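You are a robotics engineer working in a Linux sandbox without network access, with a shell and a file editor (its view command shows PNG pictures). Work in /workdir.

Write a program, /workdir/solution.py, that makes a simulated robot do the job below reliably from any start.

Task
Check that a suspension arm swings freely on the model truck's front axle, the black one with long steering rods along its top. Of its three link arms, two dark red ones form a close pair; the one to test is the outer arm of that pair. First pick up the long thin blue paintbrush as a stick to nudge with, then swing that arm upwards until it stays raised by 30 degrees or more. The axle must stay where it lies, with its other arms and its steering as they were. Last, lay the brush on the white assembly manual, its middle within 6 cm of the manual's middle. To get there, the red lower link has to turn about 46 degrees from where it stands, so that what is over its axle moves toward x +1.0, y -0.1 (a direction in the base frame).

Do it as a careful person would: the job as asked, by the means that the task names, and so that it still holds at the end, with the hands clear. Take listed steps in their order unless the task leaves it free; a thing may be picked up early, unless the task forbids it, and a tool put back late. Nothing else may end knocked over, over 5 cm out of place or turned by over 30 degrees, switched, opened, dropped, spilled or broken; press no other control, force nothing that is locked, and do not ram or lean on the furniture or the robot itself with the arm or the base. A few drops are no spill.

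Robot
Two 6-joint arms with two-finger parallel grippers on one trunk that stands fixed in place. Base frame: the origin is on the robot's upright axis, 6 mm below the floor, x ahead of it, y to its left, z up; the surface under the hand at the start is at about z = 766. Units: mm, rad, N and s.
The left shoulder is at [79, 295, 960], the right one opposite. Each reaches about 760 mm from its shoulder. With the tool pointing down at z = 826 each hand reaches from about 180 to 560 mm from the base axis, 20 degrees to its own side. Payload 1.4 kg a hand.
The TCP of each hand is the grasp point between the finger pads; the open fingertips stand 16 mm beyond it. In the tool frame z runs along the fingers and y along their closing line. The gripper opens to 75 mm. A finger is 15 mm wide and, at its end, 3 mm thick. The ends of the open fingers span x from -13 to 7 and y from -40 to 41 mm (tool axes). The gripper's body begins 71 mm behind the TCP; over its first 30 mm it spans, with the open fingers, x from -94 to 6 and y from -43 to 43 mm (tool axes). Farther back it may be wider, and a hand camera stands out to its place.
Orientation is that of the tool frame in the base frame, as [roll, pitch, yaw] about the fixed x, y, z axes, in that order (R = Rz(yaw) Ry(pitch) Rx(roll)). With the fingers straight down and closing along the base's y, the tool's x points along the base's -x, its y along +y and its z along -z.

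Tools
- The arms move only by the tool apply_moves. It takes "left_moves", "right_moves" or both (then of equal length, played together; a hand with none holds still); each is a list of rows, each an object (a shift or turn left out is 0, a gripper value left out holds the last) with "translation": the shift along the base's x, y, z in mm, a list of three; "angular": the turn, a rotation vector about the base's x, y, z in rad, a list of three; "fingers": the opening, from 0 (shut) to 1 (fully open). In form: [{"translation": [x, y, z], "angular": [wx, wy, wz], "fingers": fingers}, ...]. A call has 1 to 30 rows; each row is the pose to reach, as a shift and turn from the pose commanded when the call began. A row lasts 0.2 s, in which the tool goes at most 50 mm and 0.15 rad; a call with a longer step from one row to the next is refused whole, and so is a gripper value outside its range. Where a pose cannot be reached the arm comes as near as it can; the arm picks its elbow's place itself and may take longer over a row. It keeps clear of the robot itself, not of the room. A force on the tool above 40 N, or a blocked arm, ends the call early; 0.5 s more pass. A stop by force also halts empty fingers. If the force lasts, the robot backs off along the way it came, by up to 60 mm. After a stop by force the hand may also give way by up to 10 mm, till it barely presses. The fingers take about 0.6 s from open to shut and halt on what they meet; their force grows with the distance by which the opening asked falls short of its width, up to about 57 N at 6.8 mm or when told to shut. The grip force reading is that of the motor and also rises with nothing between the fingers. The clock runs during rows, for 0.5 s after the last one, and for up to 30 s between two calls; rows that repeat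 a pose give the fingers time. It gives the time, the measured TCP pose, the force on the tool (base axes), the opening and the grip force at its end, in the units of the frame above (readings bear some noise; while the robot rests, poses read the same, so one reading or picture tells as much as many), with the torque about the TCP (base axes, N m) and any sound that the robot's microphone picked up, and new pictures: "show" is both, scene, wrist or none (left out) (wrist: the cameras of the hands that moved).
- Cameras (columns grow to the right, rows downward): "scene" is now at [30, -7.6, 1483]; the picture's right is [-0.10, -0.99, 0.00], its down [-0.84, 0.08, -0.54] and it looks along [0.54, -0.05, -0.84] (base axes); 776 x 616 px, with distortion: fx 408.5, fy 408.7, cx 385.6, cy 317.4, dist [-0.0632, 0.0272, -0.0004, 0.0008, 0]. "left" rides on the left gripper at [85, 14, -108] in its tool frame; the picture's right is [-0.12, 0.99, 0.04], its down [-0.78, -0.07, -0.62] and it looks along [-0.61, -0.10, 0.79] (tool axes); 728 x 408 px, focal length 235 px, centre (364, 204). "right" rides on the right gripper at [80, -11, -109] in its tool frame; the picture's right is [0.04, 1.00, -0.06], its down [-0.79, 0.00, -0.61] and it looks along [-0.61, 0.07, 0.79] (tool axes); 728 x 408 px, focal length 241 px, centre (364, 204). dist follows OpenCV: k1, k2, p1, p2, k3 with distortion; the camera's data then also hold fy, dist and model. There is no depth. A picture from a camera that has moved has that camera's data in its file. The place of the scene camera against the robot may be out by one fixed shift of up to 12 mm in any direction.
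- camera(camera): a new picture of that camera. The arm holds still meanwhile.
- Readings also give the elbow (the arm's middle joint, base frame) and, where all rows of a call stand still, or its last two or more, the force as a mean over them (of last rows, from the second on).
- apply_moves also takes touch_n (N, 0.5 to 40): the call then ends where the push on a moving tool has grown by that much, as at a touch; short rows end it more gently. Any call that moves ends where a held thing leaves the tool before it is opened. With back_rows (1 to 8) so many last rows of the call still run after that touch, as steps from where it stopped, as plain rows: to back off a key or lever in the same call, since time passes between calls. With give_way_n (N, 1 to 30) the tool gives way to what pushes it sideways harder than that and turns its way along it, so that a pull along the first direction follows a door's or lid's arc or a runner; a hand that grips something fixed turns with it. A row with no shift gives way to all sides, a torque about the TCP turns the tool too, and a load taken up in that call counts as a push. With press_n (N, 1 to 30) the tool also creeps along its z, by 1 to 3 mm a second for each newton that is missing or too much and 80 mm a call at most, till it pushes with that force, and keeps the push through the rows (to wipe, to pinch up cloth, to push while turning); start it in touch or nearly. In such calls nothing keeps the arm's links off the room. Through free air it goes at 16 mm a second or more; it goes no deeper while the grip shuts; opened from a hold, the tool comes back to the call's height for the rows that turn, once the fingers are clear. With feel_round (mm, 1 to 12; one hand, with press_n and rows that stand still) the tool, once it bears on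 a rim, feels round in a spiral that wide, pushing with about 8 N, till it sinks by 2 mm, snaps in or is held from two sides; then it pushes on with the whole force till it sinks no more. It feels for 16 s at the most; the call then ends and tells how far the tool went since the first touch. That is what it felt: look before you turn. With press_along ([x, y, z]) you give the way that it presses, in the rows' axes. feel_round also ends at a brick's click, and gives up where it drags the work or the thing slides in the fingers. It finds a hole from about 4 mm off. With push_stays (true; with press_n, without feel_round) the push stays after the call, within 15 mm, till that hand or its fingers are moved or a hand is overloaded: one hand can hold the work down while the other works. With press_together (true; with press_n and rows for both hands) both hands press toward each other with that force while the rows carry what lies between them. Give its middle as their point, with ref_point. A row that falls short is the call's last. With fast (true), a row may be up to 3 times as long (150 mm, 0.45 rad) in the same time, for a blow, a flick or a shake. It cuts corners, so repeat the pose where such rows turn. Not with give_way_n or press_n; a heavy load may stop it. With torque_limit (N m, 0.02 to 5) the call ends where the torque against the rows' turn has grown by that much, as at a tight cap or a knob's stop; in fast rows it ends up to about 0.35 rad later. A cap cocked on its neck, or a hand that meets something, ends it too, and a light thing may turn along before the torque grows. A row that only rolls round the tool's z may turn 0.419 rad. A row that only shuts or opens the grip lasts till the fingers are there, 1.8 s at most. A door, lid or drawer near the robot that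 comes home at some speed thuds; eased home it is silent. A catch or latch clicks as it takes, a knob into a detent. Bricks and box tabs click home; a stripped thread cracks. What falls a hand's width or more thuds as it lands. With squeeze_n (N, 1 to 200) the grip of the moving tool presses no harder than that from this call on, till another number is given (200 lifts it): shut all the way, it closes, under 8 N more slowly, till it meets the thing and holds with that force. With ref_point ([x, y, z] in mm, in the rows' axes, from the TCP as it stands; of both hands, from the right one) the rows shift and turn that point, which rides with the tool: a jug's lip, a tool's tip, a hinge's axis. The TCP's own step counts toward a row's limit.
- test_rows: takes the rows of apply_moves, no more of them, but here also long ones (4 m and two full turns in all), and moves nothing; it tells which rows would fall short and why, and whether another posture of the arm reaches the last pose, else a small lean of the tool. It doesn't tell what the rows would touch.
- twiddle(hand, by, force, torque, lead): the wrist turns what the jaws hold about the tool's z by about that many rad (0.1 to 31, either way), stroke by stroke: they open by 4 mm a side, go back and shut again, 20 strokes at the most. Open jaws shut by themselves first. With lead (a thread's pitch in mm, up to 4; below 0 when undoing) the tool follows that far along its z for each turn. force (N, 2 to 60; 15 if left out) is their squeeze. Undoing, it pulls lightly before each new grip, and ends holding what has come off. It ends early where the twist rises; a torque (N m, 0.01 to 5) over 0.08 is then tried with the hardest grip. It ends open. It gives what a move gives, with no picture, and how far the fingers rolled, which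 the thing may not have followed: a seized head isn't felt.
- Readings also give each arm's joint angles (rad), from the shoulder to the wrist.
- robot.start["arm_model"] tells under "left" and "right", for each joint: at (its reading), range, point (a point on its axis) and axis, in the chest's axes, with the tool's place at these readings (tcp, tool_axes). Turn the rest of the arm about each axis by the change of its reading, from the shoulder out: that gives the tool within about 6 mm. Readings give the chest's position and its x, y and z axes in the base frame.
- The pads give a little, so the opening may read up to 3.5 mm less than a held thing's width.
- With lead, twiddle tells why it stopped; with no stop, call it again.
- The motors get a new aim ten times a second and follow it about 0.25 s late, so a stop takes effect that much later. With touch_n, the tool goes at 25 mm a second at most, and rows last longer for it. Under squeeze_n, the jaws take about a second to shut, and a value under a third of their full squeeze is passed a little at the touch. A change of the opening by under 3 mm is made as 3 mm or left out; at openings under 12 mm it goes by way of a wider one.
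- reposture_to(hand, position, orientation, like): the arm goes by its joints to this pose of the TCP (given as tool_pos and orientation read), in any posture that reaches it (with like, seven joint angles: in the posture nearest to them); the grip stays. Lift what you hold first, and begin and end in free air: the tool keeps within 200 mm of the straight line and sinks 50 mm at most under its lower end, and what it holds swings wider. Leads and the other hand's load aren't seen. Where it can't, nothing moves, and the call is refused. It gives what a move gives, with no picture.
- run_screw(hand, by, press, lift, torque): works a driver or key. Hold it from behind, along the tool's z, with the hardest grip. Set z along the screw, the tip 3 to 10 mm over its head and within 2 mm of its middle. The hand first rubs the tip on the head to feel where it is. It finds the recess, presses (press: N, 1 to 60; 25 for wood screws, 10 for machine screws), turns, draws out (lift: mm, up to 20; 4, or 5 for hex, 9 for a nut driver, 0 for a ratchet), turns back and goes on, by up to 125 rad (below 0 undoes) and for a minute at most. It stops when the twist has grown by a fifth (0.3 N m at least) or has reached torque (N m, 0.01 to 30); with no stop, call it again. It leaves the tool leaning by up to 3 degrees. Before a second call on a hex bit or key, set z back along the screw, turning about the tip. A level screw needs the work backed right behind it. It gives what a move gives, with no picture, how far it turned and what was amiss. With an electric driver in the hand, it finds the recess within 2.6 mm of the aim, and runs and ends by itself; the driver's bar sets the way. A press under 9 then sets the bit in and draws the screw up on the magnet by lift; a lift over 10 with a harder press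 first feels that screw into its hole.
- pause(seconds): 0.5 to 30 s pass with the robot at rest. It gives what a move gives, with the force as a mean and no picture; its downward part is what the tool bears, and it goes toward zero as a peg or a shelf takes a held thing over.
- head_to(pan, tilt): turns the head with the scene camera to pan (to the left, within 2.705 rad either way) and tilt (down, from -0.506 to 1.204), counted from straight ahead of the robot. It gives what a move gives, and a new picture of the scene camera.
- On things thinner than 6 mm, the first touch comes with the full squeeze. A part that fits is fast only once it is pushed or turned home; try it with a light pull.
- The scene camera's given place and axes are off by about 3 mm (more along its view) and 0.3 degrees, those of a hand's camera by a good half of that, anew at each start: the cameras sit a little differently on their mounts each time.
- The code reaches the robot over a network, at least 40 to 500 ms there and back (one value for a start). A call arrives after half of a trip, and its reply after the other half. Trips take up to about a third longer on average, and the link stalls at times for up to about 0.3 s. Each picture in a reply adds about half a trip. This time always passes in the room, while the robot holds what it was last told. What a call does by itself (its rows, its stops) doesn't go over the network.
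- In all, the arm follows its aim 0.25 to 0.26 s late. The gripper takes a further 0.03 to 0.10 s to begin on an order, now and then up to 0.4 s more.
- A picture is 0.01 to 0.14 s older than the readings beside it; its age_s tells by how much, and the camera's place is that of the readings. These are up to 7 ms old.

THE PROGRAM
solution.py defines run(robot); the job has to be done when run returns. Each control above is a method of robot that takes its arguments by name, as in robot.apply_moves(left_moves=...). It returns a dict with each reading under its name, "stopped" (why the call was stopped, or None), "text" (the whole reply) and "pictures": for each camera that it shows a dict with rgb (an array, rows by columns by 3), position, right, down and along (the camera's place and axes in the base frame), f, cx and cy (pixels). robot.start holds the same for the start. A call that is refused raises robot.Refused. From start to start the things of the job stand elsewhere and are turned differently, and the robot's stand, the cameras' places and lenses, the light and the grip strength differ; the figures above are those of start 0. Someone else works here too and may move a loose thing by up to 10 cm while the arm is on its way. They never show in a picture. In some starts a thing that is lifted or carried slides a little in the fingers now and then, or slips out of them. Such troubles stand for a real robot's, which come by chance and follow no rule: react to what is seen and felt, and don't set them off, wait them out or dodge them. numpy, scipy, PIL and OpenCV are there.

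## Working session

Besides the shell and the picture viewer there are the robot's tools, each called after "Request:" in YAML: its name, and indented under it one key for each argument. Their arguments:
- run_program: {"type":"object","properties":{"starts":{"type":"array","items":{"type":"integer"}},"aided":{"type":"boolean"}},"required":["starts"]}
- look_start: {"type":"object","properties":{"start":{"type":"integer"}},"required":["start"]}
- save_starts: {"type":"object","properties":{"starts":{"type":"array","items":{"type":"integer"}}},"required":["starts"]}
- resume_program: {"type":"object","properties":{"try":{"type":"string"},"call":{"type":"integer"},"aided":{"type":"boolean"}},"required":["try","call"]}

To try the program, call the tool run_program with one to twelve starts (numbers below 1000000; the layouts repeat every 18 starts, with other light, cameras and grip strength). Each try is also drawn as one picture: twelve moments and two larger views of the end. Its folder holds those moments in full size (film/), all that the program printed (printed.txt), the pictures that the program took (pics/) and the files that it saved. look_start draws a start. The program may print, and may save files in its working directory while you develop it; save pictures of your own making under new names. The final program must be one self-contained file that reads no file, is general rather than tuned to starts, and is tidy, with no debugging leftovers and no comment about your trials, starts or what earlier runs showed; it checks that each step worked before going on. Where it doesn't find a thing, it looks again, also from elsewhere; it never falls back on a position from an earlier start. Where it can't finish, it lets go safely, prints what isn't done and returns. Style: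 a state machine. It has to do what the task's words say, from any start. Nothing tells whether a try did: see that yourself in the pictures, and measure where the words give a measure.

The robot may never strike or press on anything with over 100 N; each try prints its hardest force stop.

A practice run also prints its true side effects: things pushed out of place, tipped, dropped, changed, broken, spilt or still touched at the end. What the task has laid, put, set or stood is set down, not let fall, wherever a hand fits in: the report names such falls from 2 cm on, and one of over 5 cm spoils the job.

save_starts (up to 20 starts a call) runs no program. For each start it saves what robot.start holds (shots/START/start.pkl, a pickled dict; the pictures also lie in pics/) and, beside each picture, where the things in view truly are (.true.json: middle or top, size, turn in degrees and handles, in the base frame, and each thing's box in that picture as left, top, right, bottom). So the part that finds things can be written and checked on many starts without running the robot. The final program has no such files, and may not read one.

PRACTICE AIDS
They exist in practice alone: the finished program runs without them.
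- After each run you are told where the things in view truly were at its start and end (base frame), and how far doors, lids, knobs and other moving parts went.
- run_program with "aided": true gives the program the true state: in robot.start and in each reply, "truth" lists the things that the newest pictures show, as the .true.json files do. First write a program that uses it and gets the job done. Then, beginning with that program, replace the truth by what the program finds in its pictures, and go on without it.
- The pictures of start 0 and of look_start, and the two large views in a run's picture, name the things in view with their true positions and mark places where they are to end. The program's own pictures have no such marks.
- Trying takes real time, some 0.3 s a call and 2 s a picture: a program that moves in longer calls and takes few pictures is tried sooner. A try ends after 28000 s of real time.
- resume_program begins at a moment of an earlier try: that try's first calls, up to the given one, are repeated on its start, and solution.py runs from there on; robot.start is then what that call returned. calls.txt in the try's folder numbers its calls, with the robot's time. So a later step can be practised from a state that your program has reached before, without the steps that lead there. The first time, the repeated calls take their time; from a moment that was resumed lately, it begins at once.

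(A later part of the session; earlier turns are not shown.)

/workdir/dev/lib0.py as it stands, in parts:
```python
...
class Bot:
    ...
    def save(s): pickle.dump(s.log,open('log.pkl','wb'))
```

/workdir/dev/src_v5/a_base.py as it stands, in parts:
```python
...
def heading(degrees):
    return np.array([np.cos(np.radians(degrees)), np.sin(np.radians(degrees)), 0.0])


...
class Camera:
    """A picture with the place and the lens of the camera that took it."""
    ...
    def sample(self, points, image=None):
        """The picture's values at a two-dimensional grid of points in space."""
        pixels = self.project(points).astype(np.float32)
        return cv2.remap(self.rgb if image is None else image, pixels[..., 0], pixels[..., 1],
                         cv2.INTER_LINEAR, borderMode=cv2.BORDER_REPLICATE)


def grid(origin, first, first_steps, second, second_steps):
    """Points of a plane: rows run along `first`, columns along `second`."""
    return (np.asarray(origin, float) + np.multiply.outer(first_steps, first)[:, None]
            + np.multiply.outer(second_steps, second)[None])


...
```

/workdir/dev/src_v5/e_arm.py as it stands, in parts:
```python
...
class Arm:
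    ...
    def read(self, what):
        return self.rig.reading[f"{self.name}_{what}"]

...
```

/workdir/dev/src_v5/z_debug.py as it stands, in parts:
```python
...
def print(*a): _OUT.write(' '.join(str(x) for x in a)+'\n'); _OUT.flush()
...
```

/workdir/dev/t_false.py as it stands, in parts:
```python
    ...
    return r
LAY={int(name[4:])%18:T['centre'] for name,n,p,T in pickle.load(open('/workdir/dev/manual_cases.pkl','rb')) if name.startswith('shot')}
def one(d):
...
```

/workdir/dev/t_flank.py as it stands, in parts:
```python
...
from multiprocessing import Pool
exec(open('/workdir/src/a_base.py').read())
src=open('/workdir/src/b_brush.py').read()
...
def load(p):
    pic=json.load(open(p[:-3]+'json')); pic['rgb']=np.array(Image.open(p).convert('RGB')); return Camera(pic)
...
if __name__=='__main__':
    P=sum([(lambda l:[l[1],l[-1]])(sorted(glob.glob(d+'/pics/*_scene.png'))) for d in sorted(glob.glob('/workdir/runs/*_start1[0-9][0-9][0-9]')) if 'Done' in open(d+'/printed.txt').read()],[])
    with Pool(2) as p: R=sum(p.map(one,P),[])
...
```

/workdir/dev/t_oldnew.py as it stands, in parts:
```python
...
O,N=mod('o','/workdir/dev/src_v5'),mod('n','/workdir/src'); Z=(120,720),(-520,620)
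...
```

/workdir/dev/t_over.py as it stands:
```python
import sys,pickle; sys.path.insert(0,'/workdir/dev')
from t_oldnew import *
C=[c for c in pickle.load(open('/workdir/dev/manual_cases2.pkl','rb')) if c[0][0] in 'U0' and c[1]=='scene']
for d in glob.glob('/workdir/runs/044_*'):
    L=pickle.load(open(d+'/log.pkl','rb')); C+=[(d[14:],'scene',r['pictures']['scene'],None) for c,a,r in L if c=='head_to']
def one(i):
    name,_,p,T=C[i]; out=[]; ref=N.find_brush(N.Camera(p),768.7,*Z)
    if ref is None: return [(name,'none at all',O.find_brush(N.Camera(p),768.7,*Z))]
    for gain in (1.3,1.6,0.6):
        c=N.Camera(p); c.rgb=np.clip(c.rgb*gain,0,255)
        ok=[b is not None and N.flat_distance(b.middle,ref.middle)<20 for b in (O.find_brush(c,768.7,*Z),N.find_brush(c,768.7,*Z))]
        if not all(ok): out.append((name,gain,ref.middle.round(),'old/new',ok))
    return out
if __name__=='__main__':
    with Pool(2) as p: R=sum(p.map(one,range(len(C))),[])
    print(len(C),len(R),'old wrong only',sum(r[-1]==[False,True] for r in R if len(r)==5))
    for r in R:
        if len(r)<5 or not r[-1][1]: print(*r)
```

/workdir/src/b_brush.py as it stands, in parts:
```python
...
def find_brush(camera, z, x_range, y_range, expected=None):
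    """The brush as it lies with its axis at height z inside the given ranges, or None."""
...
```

```bash
cd /workdir; d=$(ls -dt runs/*_start1058 | head -1); echo $d; sed -n '/STATE raise_link/,/STATE put_down/p' $d/out.txt | sed 's/ w .* L / L /' | cut -c1-200; tail -3 $d/out.txt | cut -c1-150; grep -c neither $d/out.txt
```

```text
runs/056_start1058
STATE raise_link
   #39 pic left
   #41 l t 96.5 at [558.2 272.4 885. ] err [-1.3  2.3 -0. ] [0.3 0.  0.1] F [-11.0, -1.5, -0.4] L -0.8 [549.0, 259.0, 764.0] 0.09
   #42 l t 97.7 at [559.6 269.2 884.6] err [ 0.1 -0.9 -0.4] [0.1 0.1 0.1] F [-6.1, -1.1, -0.6] L -0.8 [549.0, 259.0, 764.0] 0.09
   #43 pic left
survey tip [-16.7 -45.6  76.7] slope 26 raised 1.8 out 79.8 TRUE tip [-10.9 -43.   70. ] slope 31 raised 0.0
   #44 l t 101.5 at [509.9 285.5 877.8] err [-0.9  0.9 -2.8] [0.  0.1 0.1] F [1.2, 0.2, 1.4] L -0.8 [549.0, 259.0, 764.0] 0.09
   #45 pic left
observe tip [-66.5  -6.5  50. ] slope 44 raised 1.8 out 78.5 TRUE tip [-63.6  -6.7  48. ] slope 51 raised 0.0
   #46 l t 103.9 at [514.2 296.1 852.4] err [-1.7 -0.3 -3. ] [-0.1  0.6 -0.2] F [0.5, -0.8, 0.7] L -0.8 [549.0, 259.0, 764.0] 0.09
   #48 pic left
observe tip [-62.1   1.   24. ] slope 45 raised 1.8 out 78.5 TRUE tip [-59.3   1.2  22. ] slope 51 raised 0.0
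   #49 l t 109.8 at [535.7 317.8 810.6] err [ 2.7 -1.9  3.4] [-0.1 -0.8 -0.1] F [0.1, -0.2, 1.6] L -0.8 [549.0, 259.0, 764.0] 0.09
   #50 pic left
observe tip [-47.3  12.7   1.5] slope 28 raised 1.8 out 78.5 TRUE tip [-47.4   9.1   1.5] slope 30 raised 0.0
   #51 l t 111.9 at [533.9 320.1 806.5] err [1.7 0.6 2.5] [-0.1 -0.4  0.2] F [0.4, -1.3, 1.9] L -0.8 [549.0, 259.0, 764.0] 0.09
   #52 pic left
observe tip [-50.3  10.9   2.1] slope 24 raised 1.8 out 78.5 TRUE tip [-50.1   7.2   1.5] slope 27 raised 0.0
   #53 l t 113.9 at [530.1 315.2 803.1] err [-1.6  0.5 -0.3] [ 0.2  0.4 -0.2] F [-2.8, 0.4, 0.7] L -0.8 [549.0, 259.0, 764.0] 0.09
   #54 pic left
observe tip [-55.1   8.1   1.5] slope 22 raised 1.8 out 78.5 TRUE tip [-55.6   3.7   1.5] slope 24 raised 0.0
   #55 l t 115.9 at [531.8 310.2 802.8] err [0.1 0.6 0.7] [-0.   0.1 -0.1] F [-2.0, 0.2, 0.4] L -0.8 [549.0, 259.0, 764.0] 0.09
   #56 pic left
observe tip [-54.6   0.5   0.3] slope 22 raised 1.7 out 81.8 TRUE tip [-54.2  -1.3   1. ] slope 24 raised 0.0
   #57 l t 118.0 at [533.5 305.8 803.7] err [-0.2  0.4  0.5] [ 0.1 -0.1  0.1] F [-4.9, 0.6, 0.5] L 2.2 [548.0, 258.0, 764.0] 0.07
   #58 pic left
observe tip [-53.1  -2.2   1.9] slope 20 raised 1.7 out 81.3 TRUE tip [-51.3  -3.4   3. ] slope 23 raised 3.0
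   #60 l t 122.1 at [533.6 306.3 816.2] err [-1.7  1.3 -3.1] [ 0.1  0.6 -0. ] F [0.3, 0.8, -3.1] L 14.1 [548.0, 258.0, 764.0] 0.06
   #61 pic left
observe tip [-54.1  -1.1  13.1] slope 21 raised 13.5 out 81.2 TRUE tip [-51.   -1.3  13.5] slope 24 raised 14.9
   #62 l t 124.6 at [540.5 305.9 831.5] err [ 0.7 -0.1  1.9] [ 0.1 -0.1  0.1] F [1.8, 0.0, -2.1] L 33.9 [548.0, 258.0, 764.0] 0.06
   #63 pic left
observe tip [-46.4  -1.1  28. ] slope 21 raised 32.7 out 81.5 TRUE tip [-43.9  -0.7  28. ] slope 24 raised 34.7
   #64 l t 126.8 at [543.9 304.7 836.4] err [-0.9 -0.8 -0.6] [-0.1 -0.4 -0.1] F [-6.1, 1.5, 0.7] L 43.6 [548.0, 258.0, 764.0] 0.06
   #65 pic left
observe tip [-41.9  -1.4  33.6] slope 21 raised 42.3 out 81.3 TRUE tip [-39.8  -2.5  35. ] slope 24 raised 44.4
   #67 l t 130.9 at [542.2 324.4 831.5] err [-0.8 -0.4 -2.7] [-0.1  0.5  0.2] F [0.2, -1.5, 1.5] L 43.6 [548.0, 258.0, 764.0] 0.06
   #68 l t 133.0 at [538.5 324.5 901.5] err [ 2.4 -0.9  3.9] [-0.1 -0.9  0.2] F [2.6, 0.1, -0.9] L 43.6 [548.0, 258.0, 764.0] 0.06
   #69 l t 134.8 at [564.7 252.7 903.3] err [ 2.3 -0.  -0.4] [ 0.  -0.3 -0. ] F [-6.5, 1.3, -0.3] L 43.6 [548.0, 258.0, 764.0] 0.06
   #70 pic left
survey tip [-18.6 -61.2 126.1] slope 2 raised 45.1 out 81.3 TRUE tip [-16.1 -63.8 120. ] slope 7 raised 44.4
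STATE put_down
   #99 pic left
   #100 l t 214.0 at [271.8 468.7 982.9] err [ 1.8 -1.3  2.9] [-0.1 -0.2 -0.2] F [3.4, 1.2, 1.4] w 74.9 0.2 B [482.0, -253.0, 768.0] yaw -178.0 z [761
Done: the arm stays raised by 45 degrees, and the brush lies 14 mm from the manual's middle.
0
```

```bash
cd /workdir; python - <<'E'
import sys,pickle; sys.path.insert(0,'/workdir/dev')
from t_over import *
S=[c for c in C if c[0] in('022_start74#88','039_start118#90','032_start7#210')]+[c for c in C if c[0]=='044_start39' and N.find_brush(N.Camera(c[2]),768.7,*Z) is None][:1]
W=Image.new('RGB',(776*2,420*2))
for k,c in enumerate(S): print(c[0]); W.paste(Image.fromarray(np.uint8(c[2]['rgb'])).crop((0,80,776,500)),(776*(k%2),420*(k//2)))
W.save('dev/vnone.png')
E
```

```text
022_start74#88
032_start7#210
039_start118#90
044_start39
```

View /workdir/dev/vnone.png

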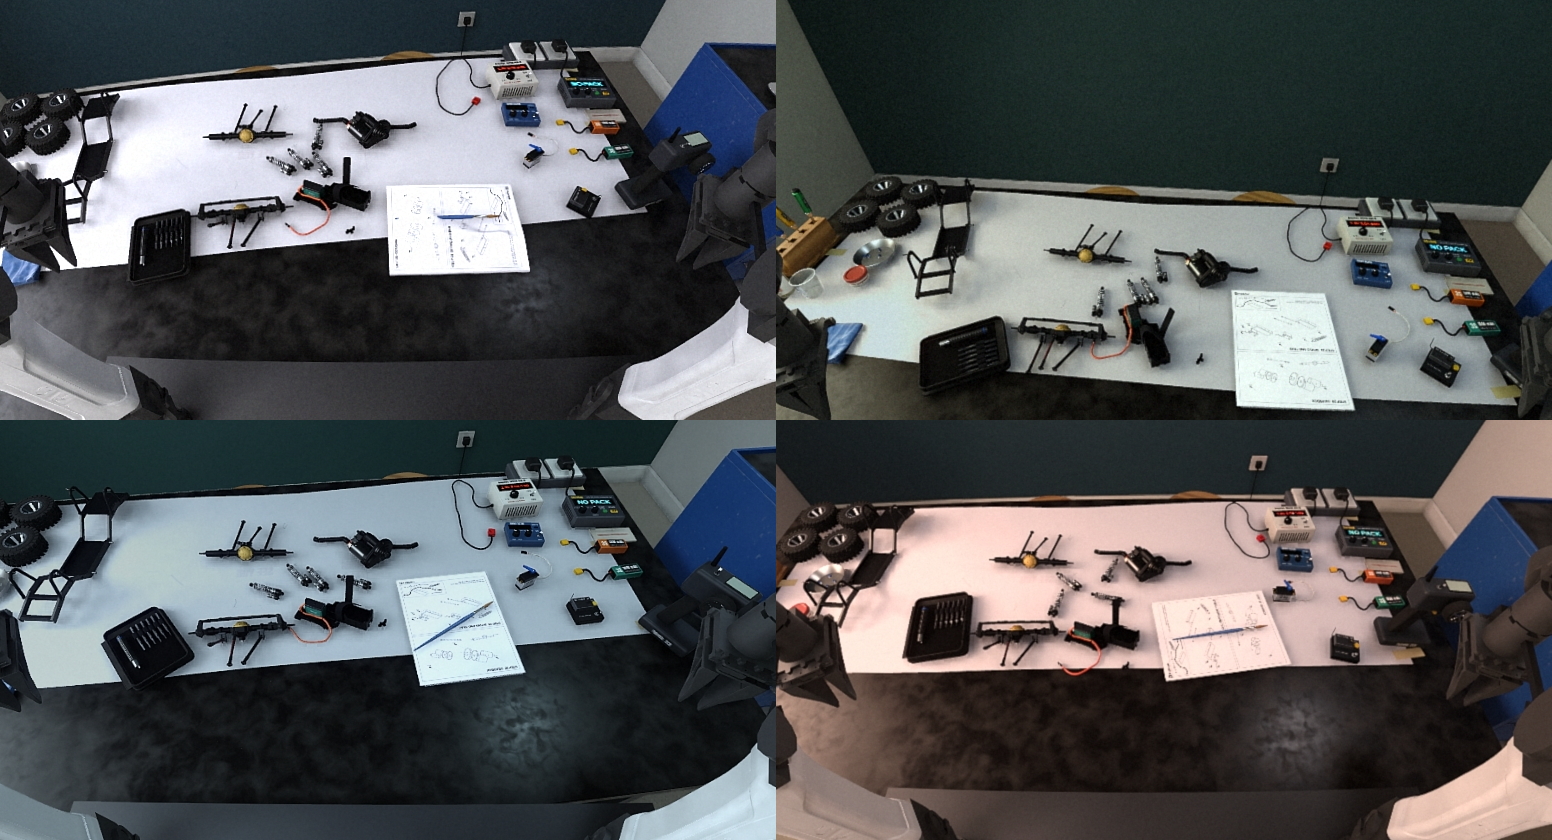

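```bash
cd /workdir; tail -16 runs/022_start74/out.txt | sed 's/ L .*//' | cut -c1-200; python - <<'E'
import pickle,glob,json,numpy as np,cv2
from PIL import Image
exec(open('/workdir/src/a_base.py').read())
L=pickle.load(open('runs/022_start74/log.pkl','rb'))
for i,(c,a,r) in list(enumerate(L))[80:90]:
    for t in r.get('truth') or []:
        if t['name']=='manual page': print(i,{k:v for k,v in t.items() if k not in('name','box','boxes')})
LAY={int(name[4:])%18:T['centre'] for name,n,p,T in pickle.load(open('/workdir/dev/manual_cases.pkl','rb')) if name.startswith('shot')}
def tile(pic,s):
    c=LAY[s%18]; st=np.arange(180,-180,-1.9); im=np.uint8(Camera(pic).sample(grid((c[0],c[1],768),heading(0),st,heading(90),st))).copy()
    cv2.putText(im,str(s),(2,12),0,.4,(255,0,0)); return im
T=[tile(L[88][2]['pictures']['scene'],74)]
for d in sorted(glob.glob('runs/*_start1[0-9][0-9][0-9]')):
    if 'Done' in open(d+'/printed.txt').read():
        p=sorted(glob.glob(d+'/pics/*_scene.png'))[-1]; pic=json.load(open(p[:-3]+'json')); pic['rgb']=np.array(Image.open(p).convert('RGB')); T.append(tile(pic,int(d[-4:])))
T=T[:1]+T[-47:]
Image.fromarray(np.vstack([np.hstack(T[i:i+8]) for i in range(0,48,8)])).save('dev/vend.png')
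E
```

```text
   #79 r t 144.8 at [ 435.4 -229.6  778.4] err [ 0.1 -0.1  8.6] [ 0.1 -0.1 -0. ] F [-2.4, -2.2, 6.9] w 35.8 0.0 B [438.0, -224.0, 768.0] yaw -91.0 z [763.0, 773.0]
   #81 r t 148.6 at [ 434.  -225.9  817.6] err [-1.8  2.4 -0.9] [0.  0.6 0.4] F [0.3, 0.4, -2.4] w 8.0 53.0 B [436.0, -218.0, 813.0] yaw -89.0 z [802.0, 825.0]
STATE put_down
   #82 r t 152.7 at [ 476.3 -158.3  820.6] err [-3.3  1.1  2.8] [-0.   0.1 -0.1] F [-6.1, -0.8, 0.2] w 8.0 52.6 B [478.0, -150.0, 816.0] yaw -90.0 z [809.0, 823.0]
   #83 r t 155.0 at [ 477.1 -158.4  778.6] err [-2.5  1.   8.8] [0.3 0.7 0.3] F [0.8, -0.6, 7.5] w 8.0 52.7 B [479.0, -150.0, 775.0] yaw -90.0 z [768.0, 783.0]
   #84 r t 156.1 at [ 477.  -158.5  779.9] err [-0.1 -0.1  0.3] [-0.   0.2  0. ] F [1.6, 1.0, -0.1] w 8.0 52.2 B [479.0, -150.0, 775.0] yaw -90.0 z [768.0, 783.0]
   #86 r t 159.5 at [ 474.6 -158.9  839.8] err [ 0.5  0.  -0.3] [0.1 0.1 0. ] F [1.4, 2.1, -2.5] w 23.8 0.2 B [482.0, -150.0, 767.0] yaw -90.0 z [760.0, 774.0]
STATE look_round
   #87 r t 163.4 at [ 268.9 -467.4  979.6] err [-1.1  2.6 -0.4] [-0.   0.2 -0. ] F [2.4, -1.8, 1.2] w 23.8 0.0 B [482.0, -150.0, 767.0] yaw -90.0 z [760.0, 774.0]
   #88 pic scene
STATE check_link
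   #90 l t 170.9 at [470.2 331.3 883. ] err [ 2.  -2.3 -3.7] [-0.3  0.3 -0.3] F [-0.1, -0.5, 1.4] w 74.8 0.1 B [482.0, -150.0, 767.0] yaw -90.0 z [760.0, 774.0]
   #91 l t 172.0 at [464.5 333.3 879.9] err [-3.7 -0.3 -6.8] [-0.2  1.4  0.4] F [3.3, 0.7, -0.3] w 74.8 0.1 B [482.0, -150.0, 767.0] yaw -90.0 z [760.0, 774.0]
   #92 pic left
   #93 l t 176.8 at [272.2 472.6 981.2] err [2.2 2.6 1.2] [ 0.4 -0.4  0.1] F [0.7, -0.9, -1.0] w 74.8 0.0 B [482.0, -150.0, 767.0] yaw -90.0 z [760.0, 774.0]
Done: the arm stays raised by 50 degrees, and the brush lies 22 mm from the manual's middle.
80 {'centre': [461.0, -163.0, 765.0], 'corners': [[570.0, -25.0, 763.0], [354.0, -24.0, 763.0], [359.0, -302.0, 764.0], [563.0, -304.0, 764.0]], 'top_z': 786.0, 'own_corners': [[359.0, -302.0, 764.0], [563.0, -304.0, 764.0], [570.0, -25.0, 763.0], [354.0, -24.0, 763.0]], 'lies_open': 0.99}
81 {'centre': [463.0, -162.0, 766.0], 'corners': [[569.0, -23.0, 763.0], [354.0, -24.0, 763.0], [359.0, -302.0, 765.0], [568.0, -301.0, 763.0]], 'top_z': 785.0, 'own_corners': [[359.0, -302.0, 765.0], [568.0, -301.0, 763.0], [569.0, -23.0, 763.0], [354.0, -24.0, 763.0]], 'lies_open': 1.0}
82 {'centre': [463.0, -162.0, 766.0], 'corners': [[569.0, -23.0, 763.0], [354.0, -24.0, 763.0], [359.0, -302.0, 765.0], [568.0, -301.0, 763.0]], 'top_z': 785.0, 'own_corners': [[359.0, -302.0, 765.0], [568.0, -301.0, 763.0], [569.0, -23.0, 763.0], [354.0, -24.0, 763.0]], 'lies_open': 1.0}
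83 {'centre': [463.0, -162.0, 766.0], 'corners': [[569.0, -23.0, 763.0], [354.0, -24.0, 763.0], [359.0, -302.0, 765.0], [569.0, -300.0, 775.0]], 'top_z': 785.0, 'own_corners': [[359.0, -302.0, 765.0], [569.0, -300.0, 775.0], [569.0, -23.0, 763.0], [354.0, -24.0, 763.0]], 'lies_open': 1.0}
84 {'centre': [463.0, -162.0, 766.0], 'corners': [[569.0, -23.0, 763.0], [354.0, -24.0, 763.0], [359.0, -302.0, 765.0], [569.0, -301.0, 774.0]], 'top_z': 786.0, 'own_corners': [[359.0, -302.0, 765.0], [569.0, -301.0, 774.0], [569.0, -23.0, 763.0], [354.0, -24.0, 763.0]], 'lies_open': 1.0}
85 {'centre': [463.0, -162.0, 768.0], 'corners': [[569.0, -22.0, 776.0], [354.0, -24.0, 764.0], [359.0, -302.0, 765.0], [569.0, -300.0, 784.0]], 'top_z': 784.0, 'own_corners': [[359.0, -302.0, 765.0], [569.0, -300.0, 784.0], [569.0, -22.0, 776.0], [354.0, -24.0, 764.0]], 'lies_open': 1.0}
86 {'centre': [463.0, -162.0, 766.0], 'corners': [[569.0, -23.0, 763.0], [354.0, -24.0, 763.0], [359.0, -302.0, 765.0], [569.0, -301.0, 766.0]], 'top_z': 784.0, 'own_corners': [[359.0, -302.0, 765.0], [569.0, -301.0, 766.0], [569.0, -23.0, 763.0], [354.0, -24.0, 763.0]], 'lies_open': 1.0}
```

View /workdir/dev/vend.png

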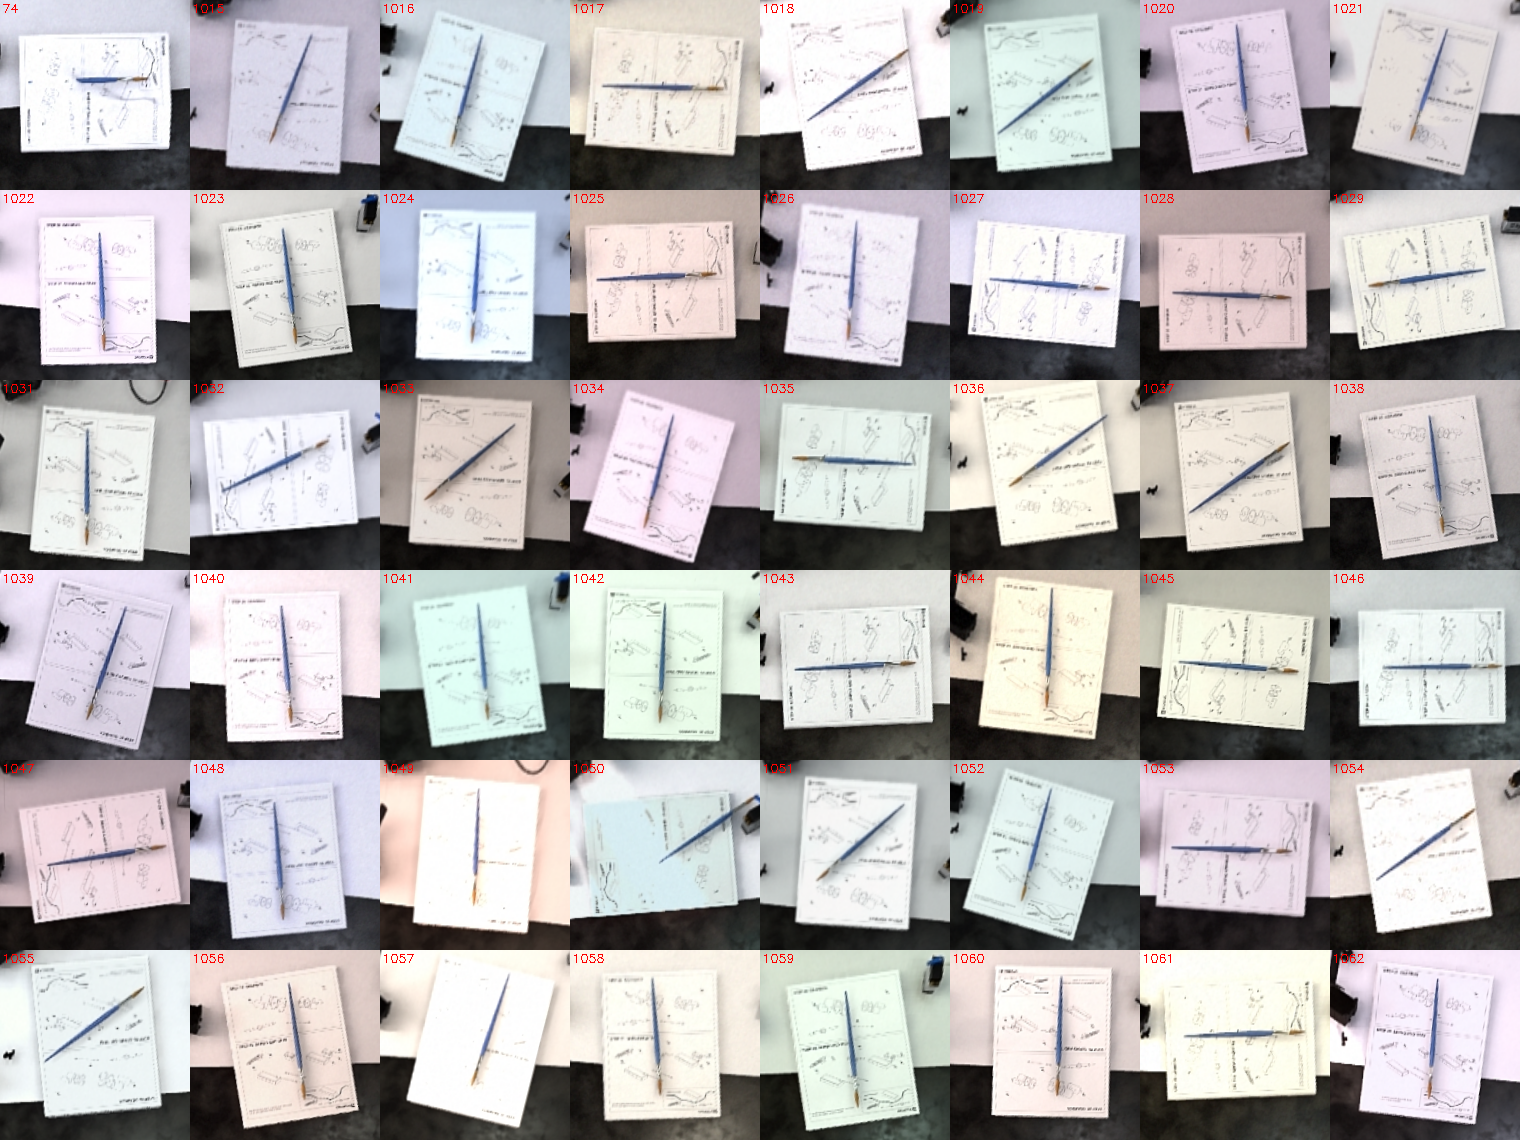

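```bash
cd /workdir && bash dev/final.sh && cp solution.py dev/final_v6.py && rm -rf dev/src_v6 && cp -r src dev/src_v6 && wc -l solution.py && grep -n -i "debug\|pickle\|open(\|imwrite\|truth\|start 0\|trial" solution.py
```

```text
used once: []
lines 1457 long []
[]
1457 solution.py
```

```bash
cd /workdir && sed -n 1,420p solution.py
```

```text
"""Raise the outer red link of the front axle with the paintbrush, then lay the brush on the manual.

The left hand takes the brush near its point, slides the point under the link and lifts it, guided by the
hand's camera. It lays the brush down between the arms, and the right hand takes it on to the manual.
A brush that lies badly for the hand that needs it is first laid down better, and one that lies too close to the
robot's stand is raked out with the fingertips. `Job` is the state machine. Lengths are in mm.
"""

import copy
import functools
import itertools
from dataclasses import dataclass, replace

import cv2
import numpy as np
from scipy import ndimage
from scipy.optimize import least_squares
from scipy.spatial.transform import Rotation

UP = np.array([0.0, 0.0, 1.0])
STAND_FRONT, STAND_BOTTOM, STAND_TOP = 150.0, 801.0, 852.0         # the robot's slab that its arms stand on


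class StepFailed(Exception):
    """A step did not do what it should have."""


# --------------------------------------------------------------------------- geometry

def turn(vector):
    return Rotation.from_rotvec(vector).as_matrix()


def turn_vector(matrix):
    return Rotation.from_matrix(matrix).as_rotvec()


def unit(vector):
    return np.asarray(vector, float) / np.linalg.norm(vector)


def heading(degrees):
    return np.array([np.cos(np.radians(degrees)), np.sin(np.radians(degrees)), 0.0])


def slanting(degrees):
    """The tool's x, turned toward its z."""
    return heading(degrees)[[0, 2, 1]]


def azimuth(vector):
    return float(np.degrees(np.arctan2(vector[1], vector[0])))


def at_height(point, z):
    return np.array([point[0], point[1], z], float)


def flat_distance(a, b):
    return float(np.hypot(a[0] - b[0], a[1] - b[1]))


def tool_axes(direction, lean=0.0, bank=0.0):
    """Fingers down and the tool's x toward `direction`; they lean toward x and bank toward y (degrees)."""
    x = heading(direction)
    y = np.cross(-UP, x)
    return turn(-x * np.radians(bank)) @ turn(y * np.radians(lean)) @ np.column_stack([x, y, -UP])


class Camera:
    """A picture with the place and the lens of the camera that took it."""

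    def __init__(self, picture):
        self.rgb = np.asarray(picture["rgb"], np.float32)
        self.hidden = np.zeros(self.rgb.shape[:2], np.float32)         # 1 where the hand's own fingers are in the way
        self.position = np.array(picture["position"], float)
        self.axes = np.column_stack([picture["right"], picture["down"], picture["along"]]).astype(float)
        self.focal = np.array([picture["f"], picture.get("fy", picture["f"])], float)
        self.centre = np.array([picture["cx"], picture["cy"]], float) - 0.5
        self.dist = np.array(picture.get("dist", np.zeros(5)), float)

    def in_frame(self, origin, axes):
        """The same picture, with the camera's place told in another frame."""
        other = copy.copy(self)
        other.position = axes.T @ (self.position - origin)
        other.axes = axes.T @ self.axes
        return other

    def project(self, points):
        local = (np.asarray(points, float) - self.position) @ self.axes
        depth = np.maximum(local[..., 2], 1e-3)
        x, y = np.clip(local[..., 0] / depth, -9, 9), np.clip(local[..., 1] / depth, -9, 9)
        k1, k2, p1, p2, k3 = self.dist
        r2 = np.minimum(x * x + y * y, 3.0)
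        radial = 1 + r2 * (k1 + r2 * (k2 + r2 * k3))
        bent = np.stack([x * radial + 2 * p1 * x * y + p2 * (r2 + 2 * x * x),
                         y * radial + 2 * p2 * x * y + p1 * (r2 + 2 * y * y)], axis=-1)
        return bent * self.focal + self.centre

    def ray(self, pixel):
        bent = (np.asarray(pixel, float) - self.centre) / self.focal
        x, y = cv2.undistortPoints(bent.reshape(1, 1, 2), np.eye(3), self.dist).ravel()
        return self.axes @ unit([x, y, 1.0])

    def sees(self, points, margin=0.0):
        pixels = self.project(points)
        size = np.array(self.rgb.shape[1::-1]) - 1
        return np.all((pixels >= margin) & (pixels <= size - margin), axis=-1)

    def sample(self, points, image=None):
        """The picture's values at a two-dimensional grid of points in space."""
        pixels = self.project(points).astype(np.float32)
        return cv2.remap(self.rgb if image is None else image, pixels[..., 0], pixels[..., 1],
                         cv2.INTER_LINEAR, borderMode=cv2.BORDER_REPLICATE)


def grid(origin, first, first_steps, second, second_steps):
    """Points of a plane: rows run along `first`, columns along `second`."""
    return (np.asarray(origin, float) + np.multiply.outer(first_steps, first)[:, None]
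            + np.multiply.outer(second_steps, second)[None])


def level_grid(x_range, y_range, z, step):
    return grid((0, 0, z), heading(0), np.arange(*x_range, step), heading(90), np.arange(*y_range, step))


def ridges(image, rows, columns):
    """What stands out above its surroundings and is too narrow to hold a patch of this size."""
    return cv2.morphologyEx(image, cv2.MORPH_TOPHAT, np.ones((rows, columns), np.uint8))


def blobs(mask, least):
    """The rows and columns of each connected patch of at least `least` pixels."""
    count, labels, stats, _ = cv2.connectedComponentsWithStats(mask.astype(np.uint8))
    for label in range(1, count):
        left, top, width, height, area = stats[label]
        if area >= least:
            rows, columns = np.nonzero(labels[top:top + height, left:left + width] == label)
            yield rows + top, columns + left


def main_axis(points, weights=None):
    """The middle, the direction, the length and the breadth of a cloud of points."""
    middle = np.average(points, axis=0, weights=weights)
    spread, axes = np.linalg.eigh(np.cov(points.T, aweights=weights))
    along = (points - middle) @ axes[:, -1]
    middle = middle + axes[:, -1] * (along.max() + along.min()) / 2
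    return middle, axes[:, -1], float(np.ptp(along)), float(np.sqrt(12 * max(spread[-2], 0.0)))


def longest_run(flags, gap):
    """First and last index of the longest stretch of true flags, bridging `gap` false ones."""
    index = np.flatnonzero(flags)
    if not len(index):
        return None
    run = max(np.split(index, np.flatnonzero(np.diff(index) > gap + 1) + 1), key=len)
    return run[0], run[-1]


# --------------------------------------------------------------------------- seeing the brush

BRUSH_LENGTH = 225.0
HANDLE_LENGTH = 162.0          # the blue part, from its point to the ferrule
BRUSH_RADIUS = 4.7


@dataclass
class Brush:
    """A lying brush: the point of its handle and the way from there to the bristles."""
    point: np.ndarray
    along: np.ndarray

    @classmethod
    def centred(cls, middle, pointing):
        """The brush with its middle at a place and its point toward a direction (degrees)."""
        return cls(at_height(middle, 0) + heading(pointing) * BRUSH_LENGTH / 2, -heading(pointing))

    def at(self, distance):
        return self.point + self.along * distance

    def moved_out(self, by):
        """The same brush, so much farther from the robot."""
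        return Brush(self.point + by * heading(0), self.along)

    @property
    def middle(self):
        return self.at(BRUSH_LENGTH / 2)


def blueness(rgb):
    return np.maximum(rgb[..., 2] - 0.8 * rgb[..., 0] - 0.4 * rgb[..., 1], 0.0)


def brownness(rgb):
    return rgb[..., 0] - 1.05 * rgb[..., 2]


def trace_brush(camera, middle, along, expected):
    """Follow a blue streak to its ends. Gives the brush and a score, or None if the streak is no brush."""
    steps, across = np.arange(-230.0, 230.0), np.arange(-14.0, 14.1, 0.5)
    core = np.abs(across) < 7
    for _ in range(2):
        side = np.cross(UP, along)
        points = grid(middle, along, steps, side, across)
        rgb = camera.sample(points)
        in_view = camera.sees(points[:, len(across) // 2])
        blue, brown = [(np.maximum(v - np.percentile(v, 30, axis=1, keepdims=True), 0) * in_view[:, None])[:, core]
                       for v in (blueness(rgb), brownness(rgb))]
        peak = blue.max(axis=1)
        level = np.sort(peak)[-30]
        run = longest_run(peak > max(0.3 * level, 5.0), gap=12)
        if run is None or not 45 < run[1] - run[0] < 1.3 * HANDLE_LENGTH:
            return None
        body = slice(run[0], run[1] + 1)
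        weight = np.maximum(blue[body] - 0.15 * level, 0) + 1e-6
        mass = weight.sum(axis=1)
        slope, offset = np.polyfit(steps[body], weight @ across[core] / mass, 1, w=np.sqrt(mass))
        middle, along = middle + side * offset, unit(along + side * slope)
    profile = np.median(blueness(rgb)[body], axis=0)
    if abs(profile[:7].min() - profile[-7:].min()) > 0.4 * level:      # only the edge of a broad blue thing
        return None

    tuft = ndimage.uniform_filter1d(brown.max(axis=1), 15)
    before = tuft[(steps < steps[run[0]] - 30) & (steps > steps[run[0]] - 75)].max(initial=0)
    after = tuft[(steps > steps[run[1]] + 30) & (steps < steps[run[1]] + 75)].max(initial=0)
    first, second = [half.mean() for half in np.array_split(mass, 2)]
    vote = (min(after, level) - min(before, level)) / level + 2 * (second - first) / (second + first)
    ends = middle + np.outer(steps[list(run)], along)
    tufted = max(before, after) > 0.4 * level
    if expected is not None:
        if flat_distance(ends.mean(axis=0), expected.middle) > 170 or abs(along @ expected.along) < 0.6:
            return None
        vote += 1.1 * np.sign(along @ expected.along)
    elif ends[:, 0].min() > STAND_FRONT + 100:
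        if not tufted or run[1] - run[0] < HANDLE_LENGTH / 2:
            return None
    elif not tufted:
        vote -= 0.25 * np.sign(along[0])       # the stand may hide the bristles
    sign = 1 if vote > 0 else -1

    # The robot's own parts hide things from the picture's lower edge up, so the upper end is the one to trust.
    point, ferrule = run[::sign]
    starts = {point: steps[point], ferrule: steps[ferrule] - sign * HANDLE_LENGTH}
    upper, lower = np.array(run)[np.argsort(camera.project(ends)[:, 1])]
    if tufted and expected is None:
        start = starts[ferrule]
    elif in_view[max(upper - 3, 0):upper + 4].all():
        start = starts[upper]
    elif expected is not None:
        start = np.clip((expected.point - middle) @ along, *sorted(starts.values()))
    else:
        start = starts[lower]
    colour = level + max(before, after)
    if colour < 18:
        return None
    return Brush(middle + along * start, along * sign), colour * min(run[1] - run[0], HANDLE_LENGTH)


def find_brush(camera, z, x_range, y_range, expected=None):
    """The brush as it lies with its axis at height z inside the given ranges, or None."""
    points = level_grid(x_range, y_range, z, 1.5)
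    blue = ridges(cv2.GaussianBlur(blueness(camera.sample(points)), (0, 0), 0.8), 13, 13) * camera.sees(points)
    best, best_score = None, 0.0
    for threshold in (9, 20):
        for blob in blobs(blue > threshold, 50):
            middle, along, length, breadth = main_axis(points[blob], blue[blob])
            if 45 < length < 1.3 * HANDLE_LENGTH and breadth < 14:
                traced = trace_brush(camera, middle, along, expected)
                if traced and traced[1] > best_score:
                    best, best_score = traced
    return best


GRIP_POINT = np.array([-9.0, 0.0, 10.5])       # where the pads hold a brush taken off the table (tool frame)


def held_point(camera, slant):
    """The pixel of the handle's point, which should leave the fingers toward x, slanting toward z.

    The camera is told in the tool frame. None if no thin blue end sticks out there.
    """
    along = slanting(slant)
    steps, across = np.arange(22.0, 125.0, 0.25), np.arange(-14.0, 14.1, 0.25)
    points = grid(GRIP_POINT, along, steps, np.array([0.0, 1.0, 0.0]), across)
    rgb = cv2.GaussianBlur(camera.sample(points), (0, 0), 2.0)
    blue = np.log((rgb[..., 2] + 25) / (rgb[..., 0] + 25))
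    blue = (blue - np.maximum(np.median(blue, axis=1, keepdims=True), np.median(blue))) * camera.sees(points)
    level = np.median(blue[:100].max(axis=1))
    shown = blue.max(axis=1) > max(0.25 * level, 0.1)
    run = longest_run(shown, gap=48)
    if level < 0.15 or run is None or steps[run[0]] > 40 or steps[run[1]] < 38:
        return None
    body = slice(run[0], run[1] + 1)
    end = blue[body][shown[body]][-40:]
    if np.median((end > 0.5 * end.max(axis=1, keepdims=True)).sum(axis=1)) * 0.25 > 6.0:
        return None
    weight = np.maximum(blue[body] - 0.2 * level, 0) + 1e-6
    mass = weight.sum(axis=1)
    line = np.polyfit(steps[body], weight @ across / mass, 1, w=np.sqrt(mass))
    return camera.project(GRIP_POINT + along * steps[run[1]] + [0.0, np.polyval(line, steps[run[1]]), 0.0])


# --------------------------------------------------------------------------- seeing the axle
# The axle's frame: origin on the table under the tested link's hinge, x from the link's free end
# toward the axle tube, y along the hinge away from the other links, z up.

HINGE = np.array([0.0, 0.0, 7.0])
LINK_RANGE = -4.0, 54.0                                             # degrees, from the table to its stop
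OUTER_RED = np.array([[-15.5, 0.8, 7.4], [-59.5, 2.9, 8.5]])        # the red part of the tested link, lying down
INNER_RED = np.array([[-17.0, -27.9, 25.1], [-51.5, -22.1, 16.8]])
BLACK_LINK = np.array([[-14.0, -73.0, 9.5], [-68.0, -49.3, 19.0]])
AXLE_TUBE = np.array([[16.5, 50.0, 17.0], [16.5, -129.0, 17.0]])
STEERING_RODS = np.array([[23.0, 40.0, 46.0], [23.0, -119.0, 46.0]])
BRASS_COVER = np.array([24.0, -40.0, 29.0])


@dataclass
class Axle:
    """Where the axle's frame lies, and by how many degrees the tested link is raised."""
    origin: np.ndarray
    axes: np.ndarray
    raised: float = 0.0

    def world(self, points):
        return self.origin + np.asarray(points, float) @ self.axes.T

    def local(self, points):
        return (np.asarray(points, float) - self.origin) @ self.axes


def swung(points, degrees):
    """Points of the tested link once it is raised by that much."""
    return HINGE + (np.asarray(points, float) - HINGE) @ turn([0, np.radians(degrees), 0]).T


def redness(rgb):
    red, green, blue = np.moveaxis(rgb, -1, 0)
    return np.maximum(red - 1.25 * green - 0.5 * np.abs(green - blue), 0.0)


def match_axle(camera, covers, yaws, raised):
    """Of the axles with their brass cover at these places and so turned, the one that fits the picture best."""
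    smooth = cv2.GaussianBlur(camera.rgb, (0, 0), 0.7)
    grey = smooth.mean(axis=2)
    layers = np.dstack([grey, np.minimum(3 * redness(smooth) / (grey + 15), 1.0)])
    rods = [(swung(OUTER_RED, raised), 8), (INNER_RED, 8), (BLACK_LINK, 8), (STEERING_RODS, 11), (AXLE_TUBE, 14)]
    lines = []
    for rod, clear in rods:
        side = unit(np.cross(rod[1] - rod[0], UP)) * clear
        lines += [np.linspace(*rod, 8) + offset for offset in (0, side, -side)]
    best, best_score = None, -np.inf
    for yaw in yaws:
        axes = turn(UP * np.radians(yaw))
        points = covers[:, None] + (np.concatenate(lines) - BRASS_COVER) @ axes.T
        shape = (len(covers), len(rods), 3, 8)
        grey, red = np.moveaxis(camera.sample(points, layers).reshape(*shape, 2), -1, 0)
        in_view = camera.sees(points).reshape(shape)[:, :, 0]
        contrast = (grey[:, :, 1:] - grey[:, :, :1]) / (grey[:, :, 1:] + grey[:, :, :1] + 30)
        dark = (contrast.mean(axis=2) + contrast.min(axis=2)) / 2
        tint = red[:, :2, 0] - red[:, :2, 1:].max(axis=2)
        score = (dark * in_view).mean(axis=2).sum(axis=1) + 0.5 * (tint * in_view[:, :2]).mean(axis=2).sum(axis=1)
        if score.max() > best_score:
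            best_score = float(score.max())
            best = Axle(covers[score.argmax()] - axes @ BRASS_COVER, axes, raised)
    return best, best_score


def around(point, reach, step):
    """A level square of points about a point."""
    steps = np.arange(-reach, reach + 0.1, step)
    return grid(point, heading(0), steps, heading(90), steps).reshape(-1, 3)


def search_axle(camera, guess, reach):
    """The best match within `reach` of a guess, and its score."""
    for span, step, yaws in ((reach, 3.0, np.arange(-12, 13, 3)), (3.0, 1.0, np.arange(-3, 4))):
        guess, score = match_axle(camera, around(guess.world(BRASS_COVER), span, step),
                                  azimuth(guess.axes[:, 0]) + yaws, guess.raised)
    return guess, score


def find_axle(camera, table_z, x_range, y_range, raised=0.0):
    """The axle with steering rods and red links, among all things with a brass cover; None if there is none."""
    points = level_grid(x_range, y_range, table_z + BRASS_COVER[2], 2.0)
    red, green, blue = np.moveaxis(cv2.GaussianBlur(camera.sample(points), (0, 0), 1.0), -1, 0)
    brass = (np.minimum(red, green) > 1.25 * blue + 10) & (green > 0.62 * red) & (red > 0.95 * green)
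    best, best_score = None, 1.0
    for blob in blobs(brass, 12):
        if len(blob[0]) < 500:
            rough, _ = match_axle(camera, around(points[blob].mean(axis=0), 9, 3), np.arange(0, 360, 3), raised)
            axle, score = search_axle(camera, rough, 3.0)
            if score > best_score:
                best, best_score = axle, score
    return best


def align_reds(camera, guess, reach, swing):
    """The guess shifted across the view (mm) and with its link swung (degrees), so that both red links lie on red."""
    red = redness(cv2.GaussianBlur(camera.rgb, (0, 0), 1.2))
    red = cv2.GaussianBlur(red / (red + 8), (0, 0), 1.5)
    steps = np.arange(-reach, reach + 0.1)
    shifts = grid(np.zeros(3), camera.axes[:, 0], steps, camera.axes[:, 1], steps).reshape(-1, 3)
    best, best_score = guess, -np.inf
    for raised in np.unique(np.clip(guess.raised + np.arange(-swing, swing + 1, 2), *LINK_RANGE)):
        rods = np.vstack([np.linspace(*swung(OUTER_RED, raised), 20), np.linspace(*INNER_RED, 16)])
        points = shifts[:, None] + guess.world(rods)
        score = (camera.sample(points, red) * camera.sees(points)).sum(axis=1)
        score -= 0.1 * np.linalg.norm(shifts, axis=1) + 0.01 * abs(raised - guess.raised)
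        if score.max() > best_score:
            best, best_score = Axle(guess.origin + shifts[score.argmax()], guess.axes, raised), score.max()
    return best


def distance_to(pixels, first, last):
    """How far pixels are from the line between two others."""
    part = np.clip((pixels - first) @ (last - first) / np.sum((last - first) ** 2), 0, 1)
    return np.linalg.norm(pixels - first - part[..., None] * (last - first), axis=-1)


def red_ends(camera, rod, other):
```

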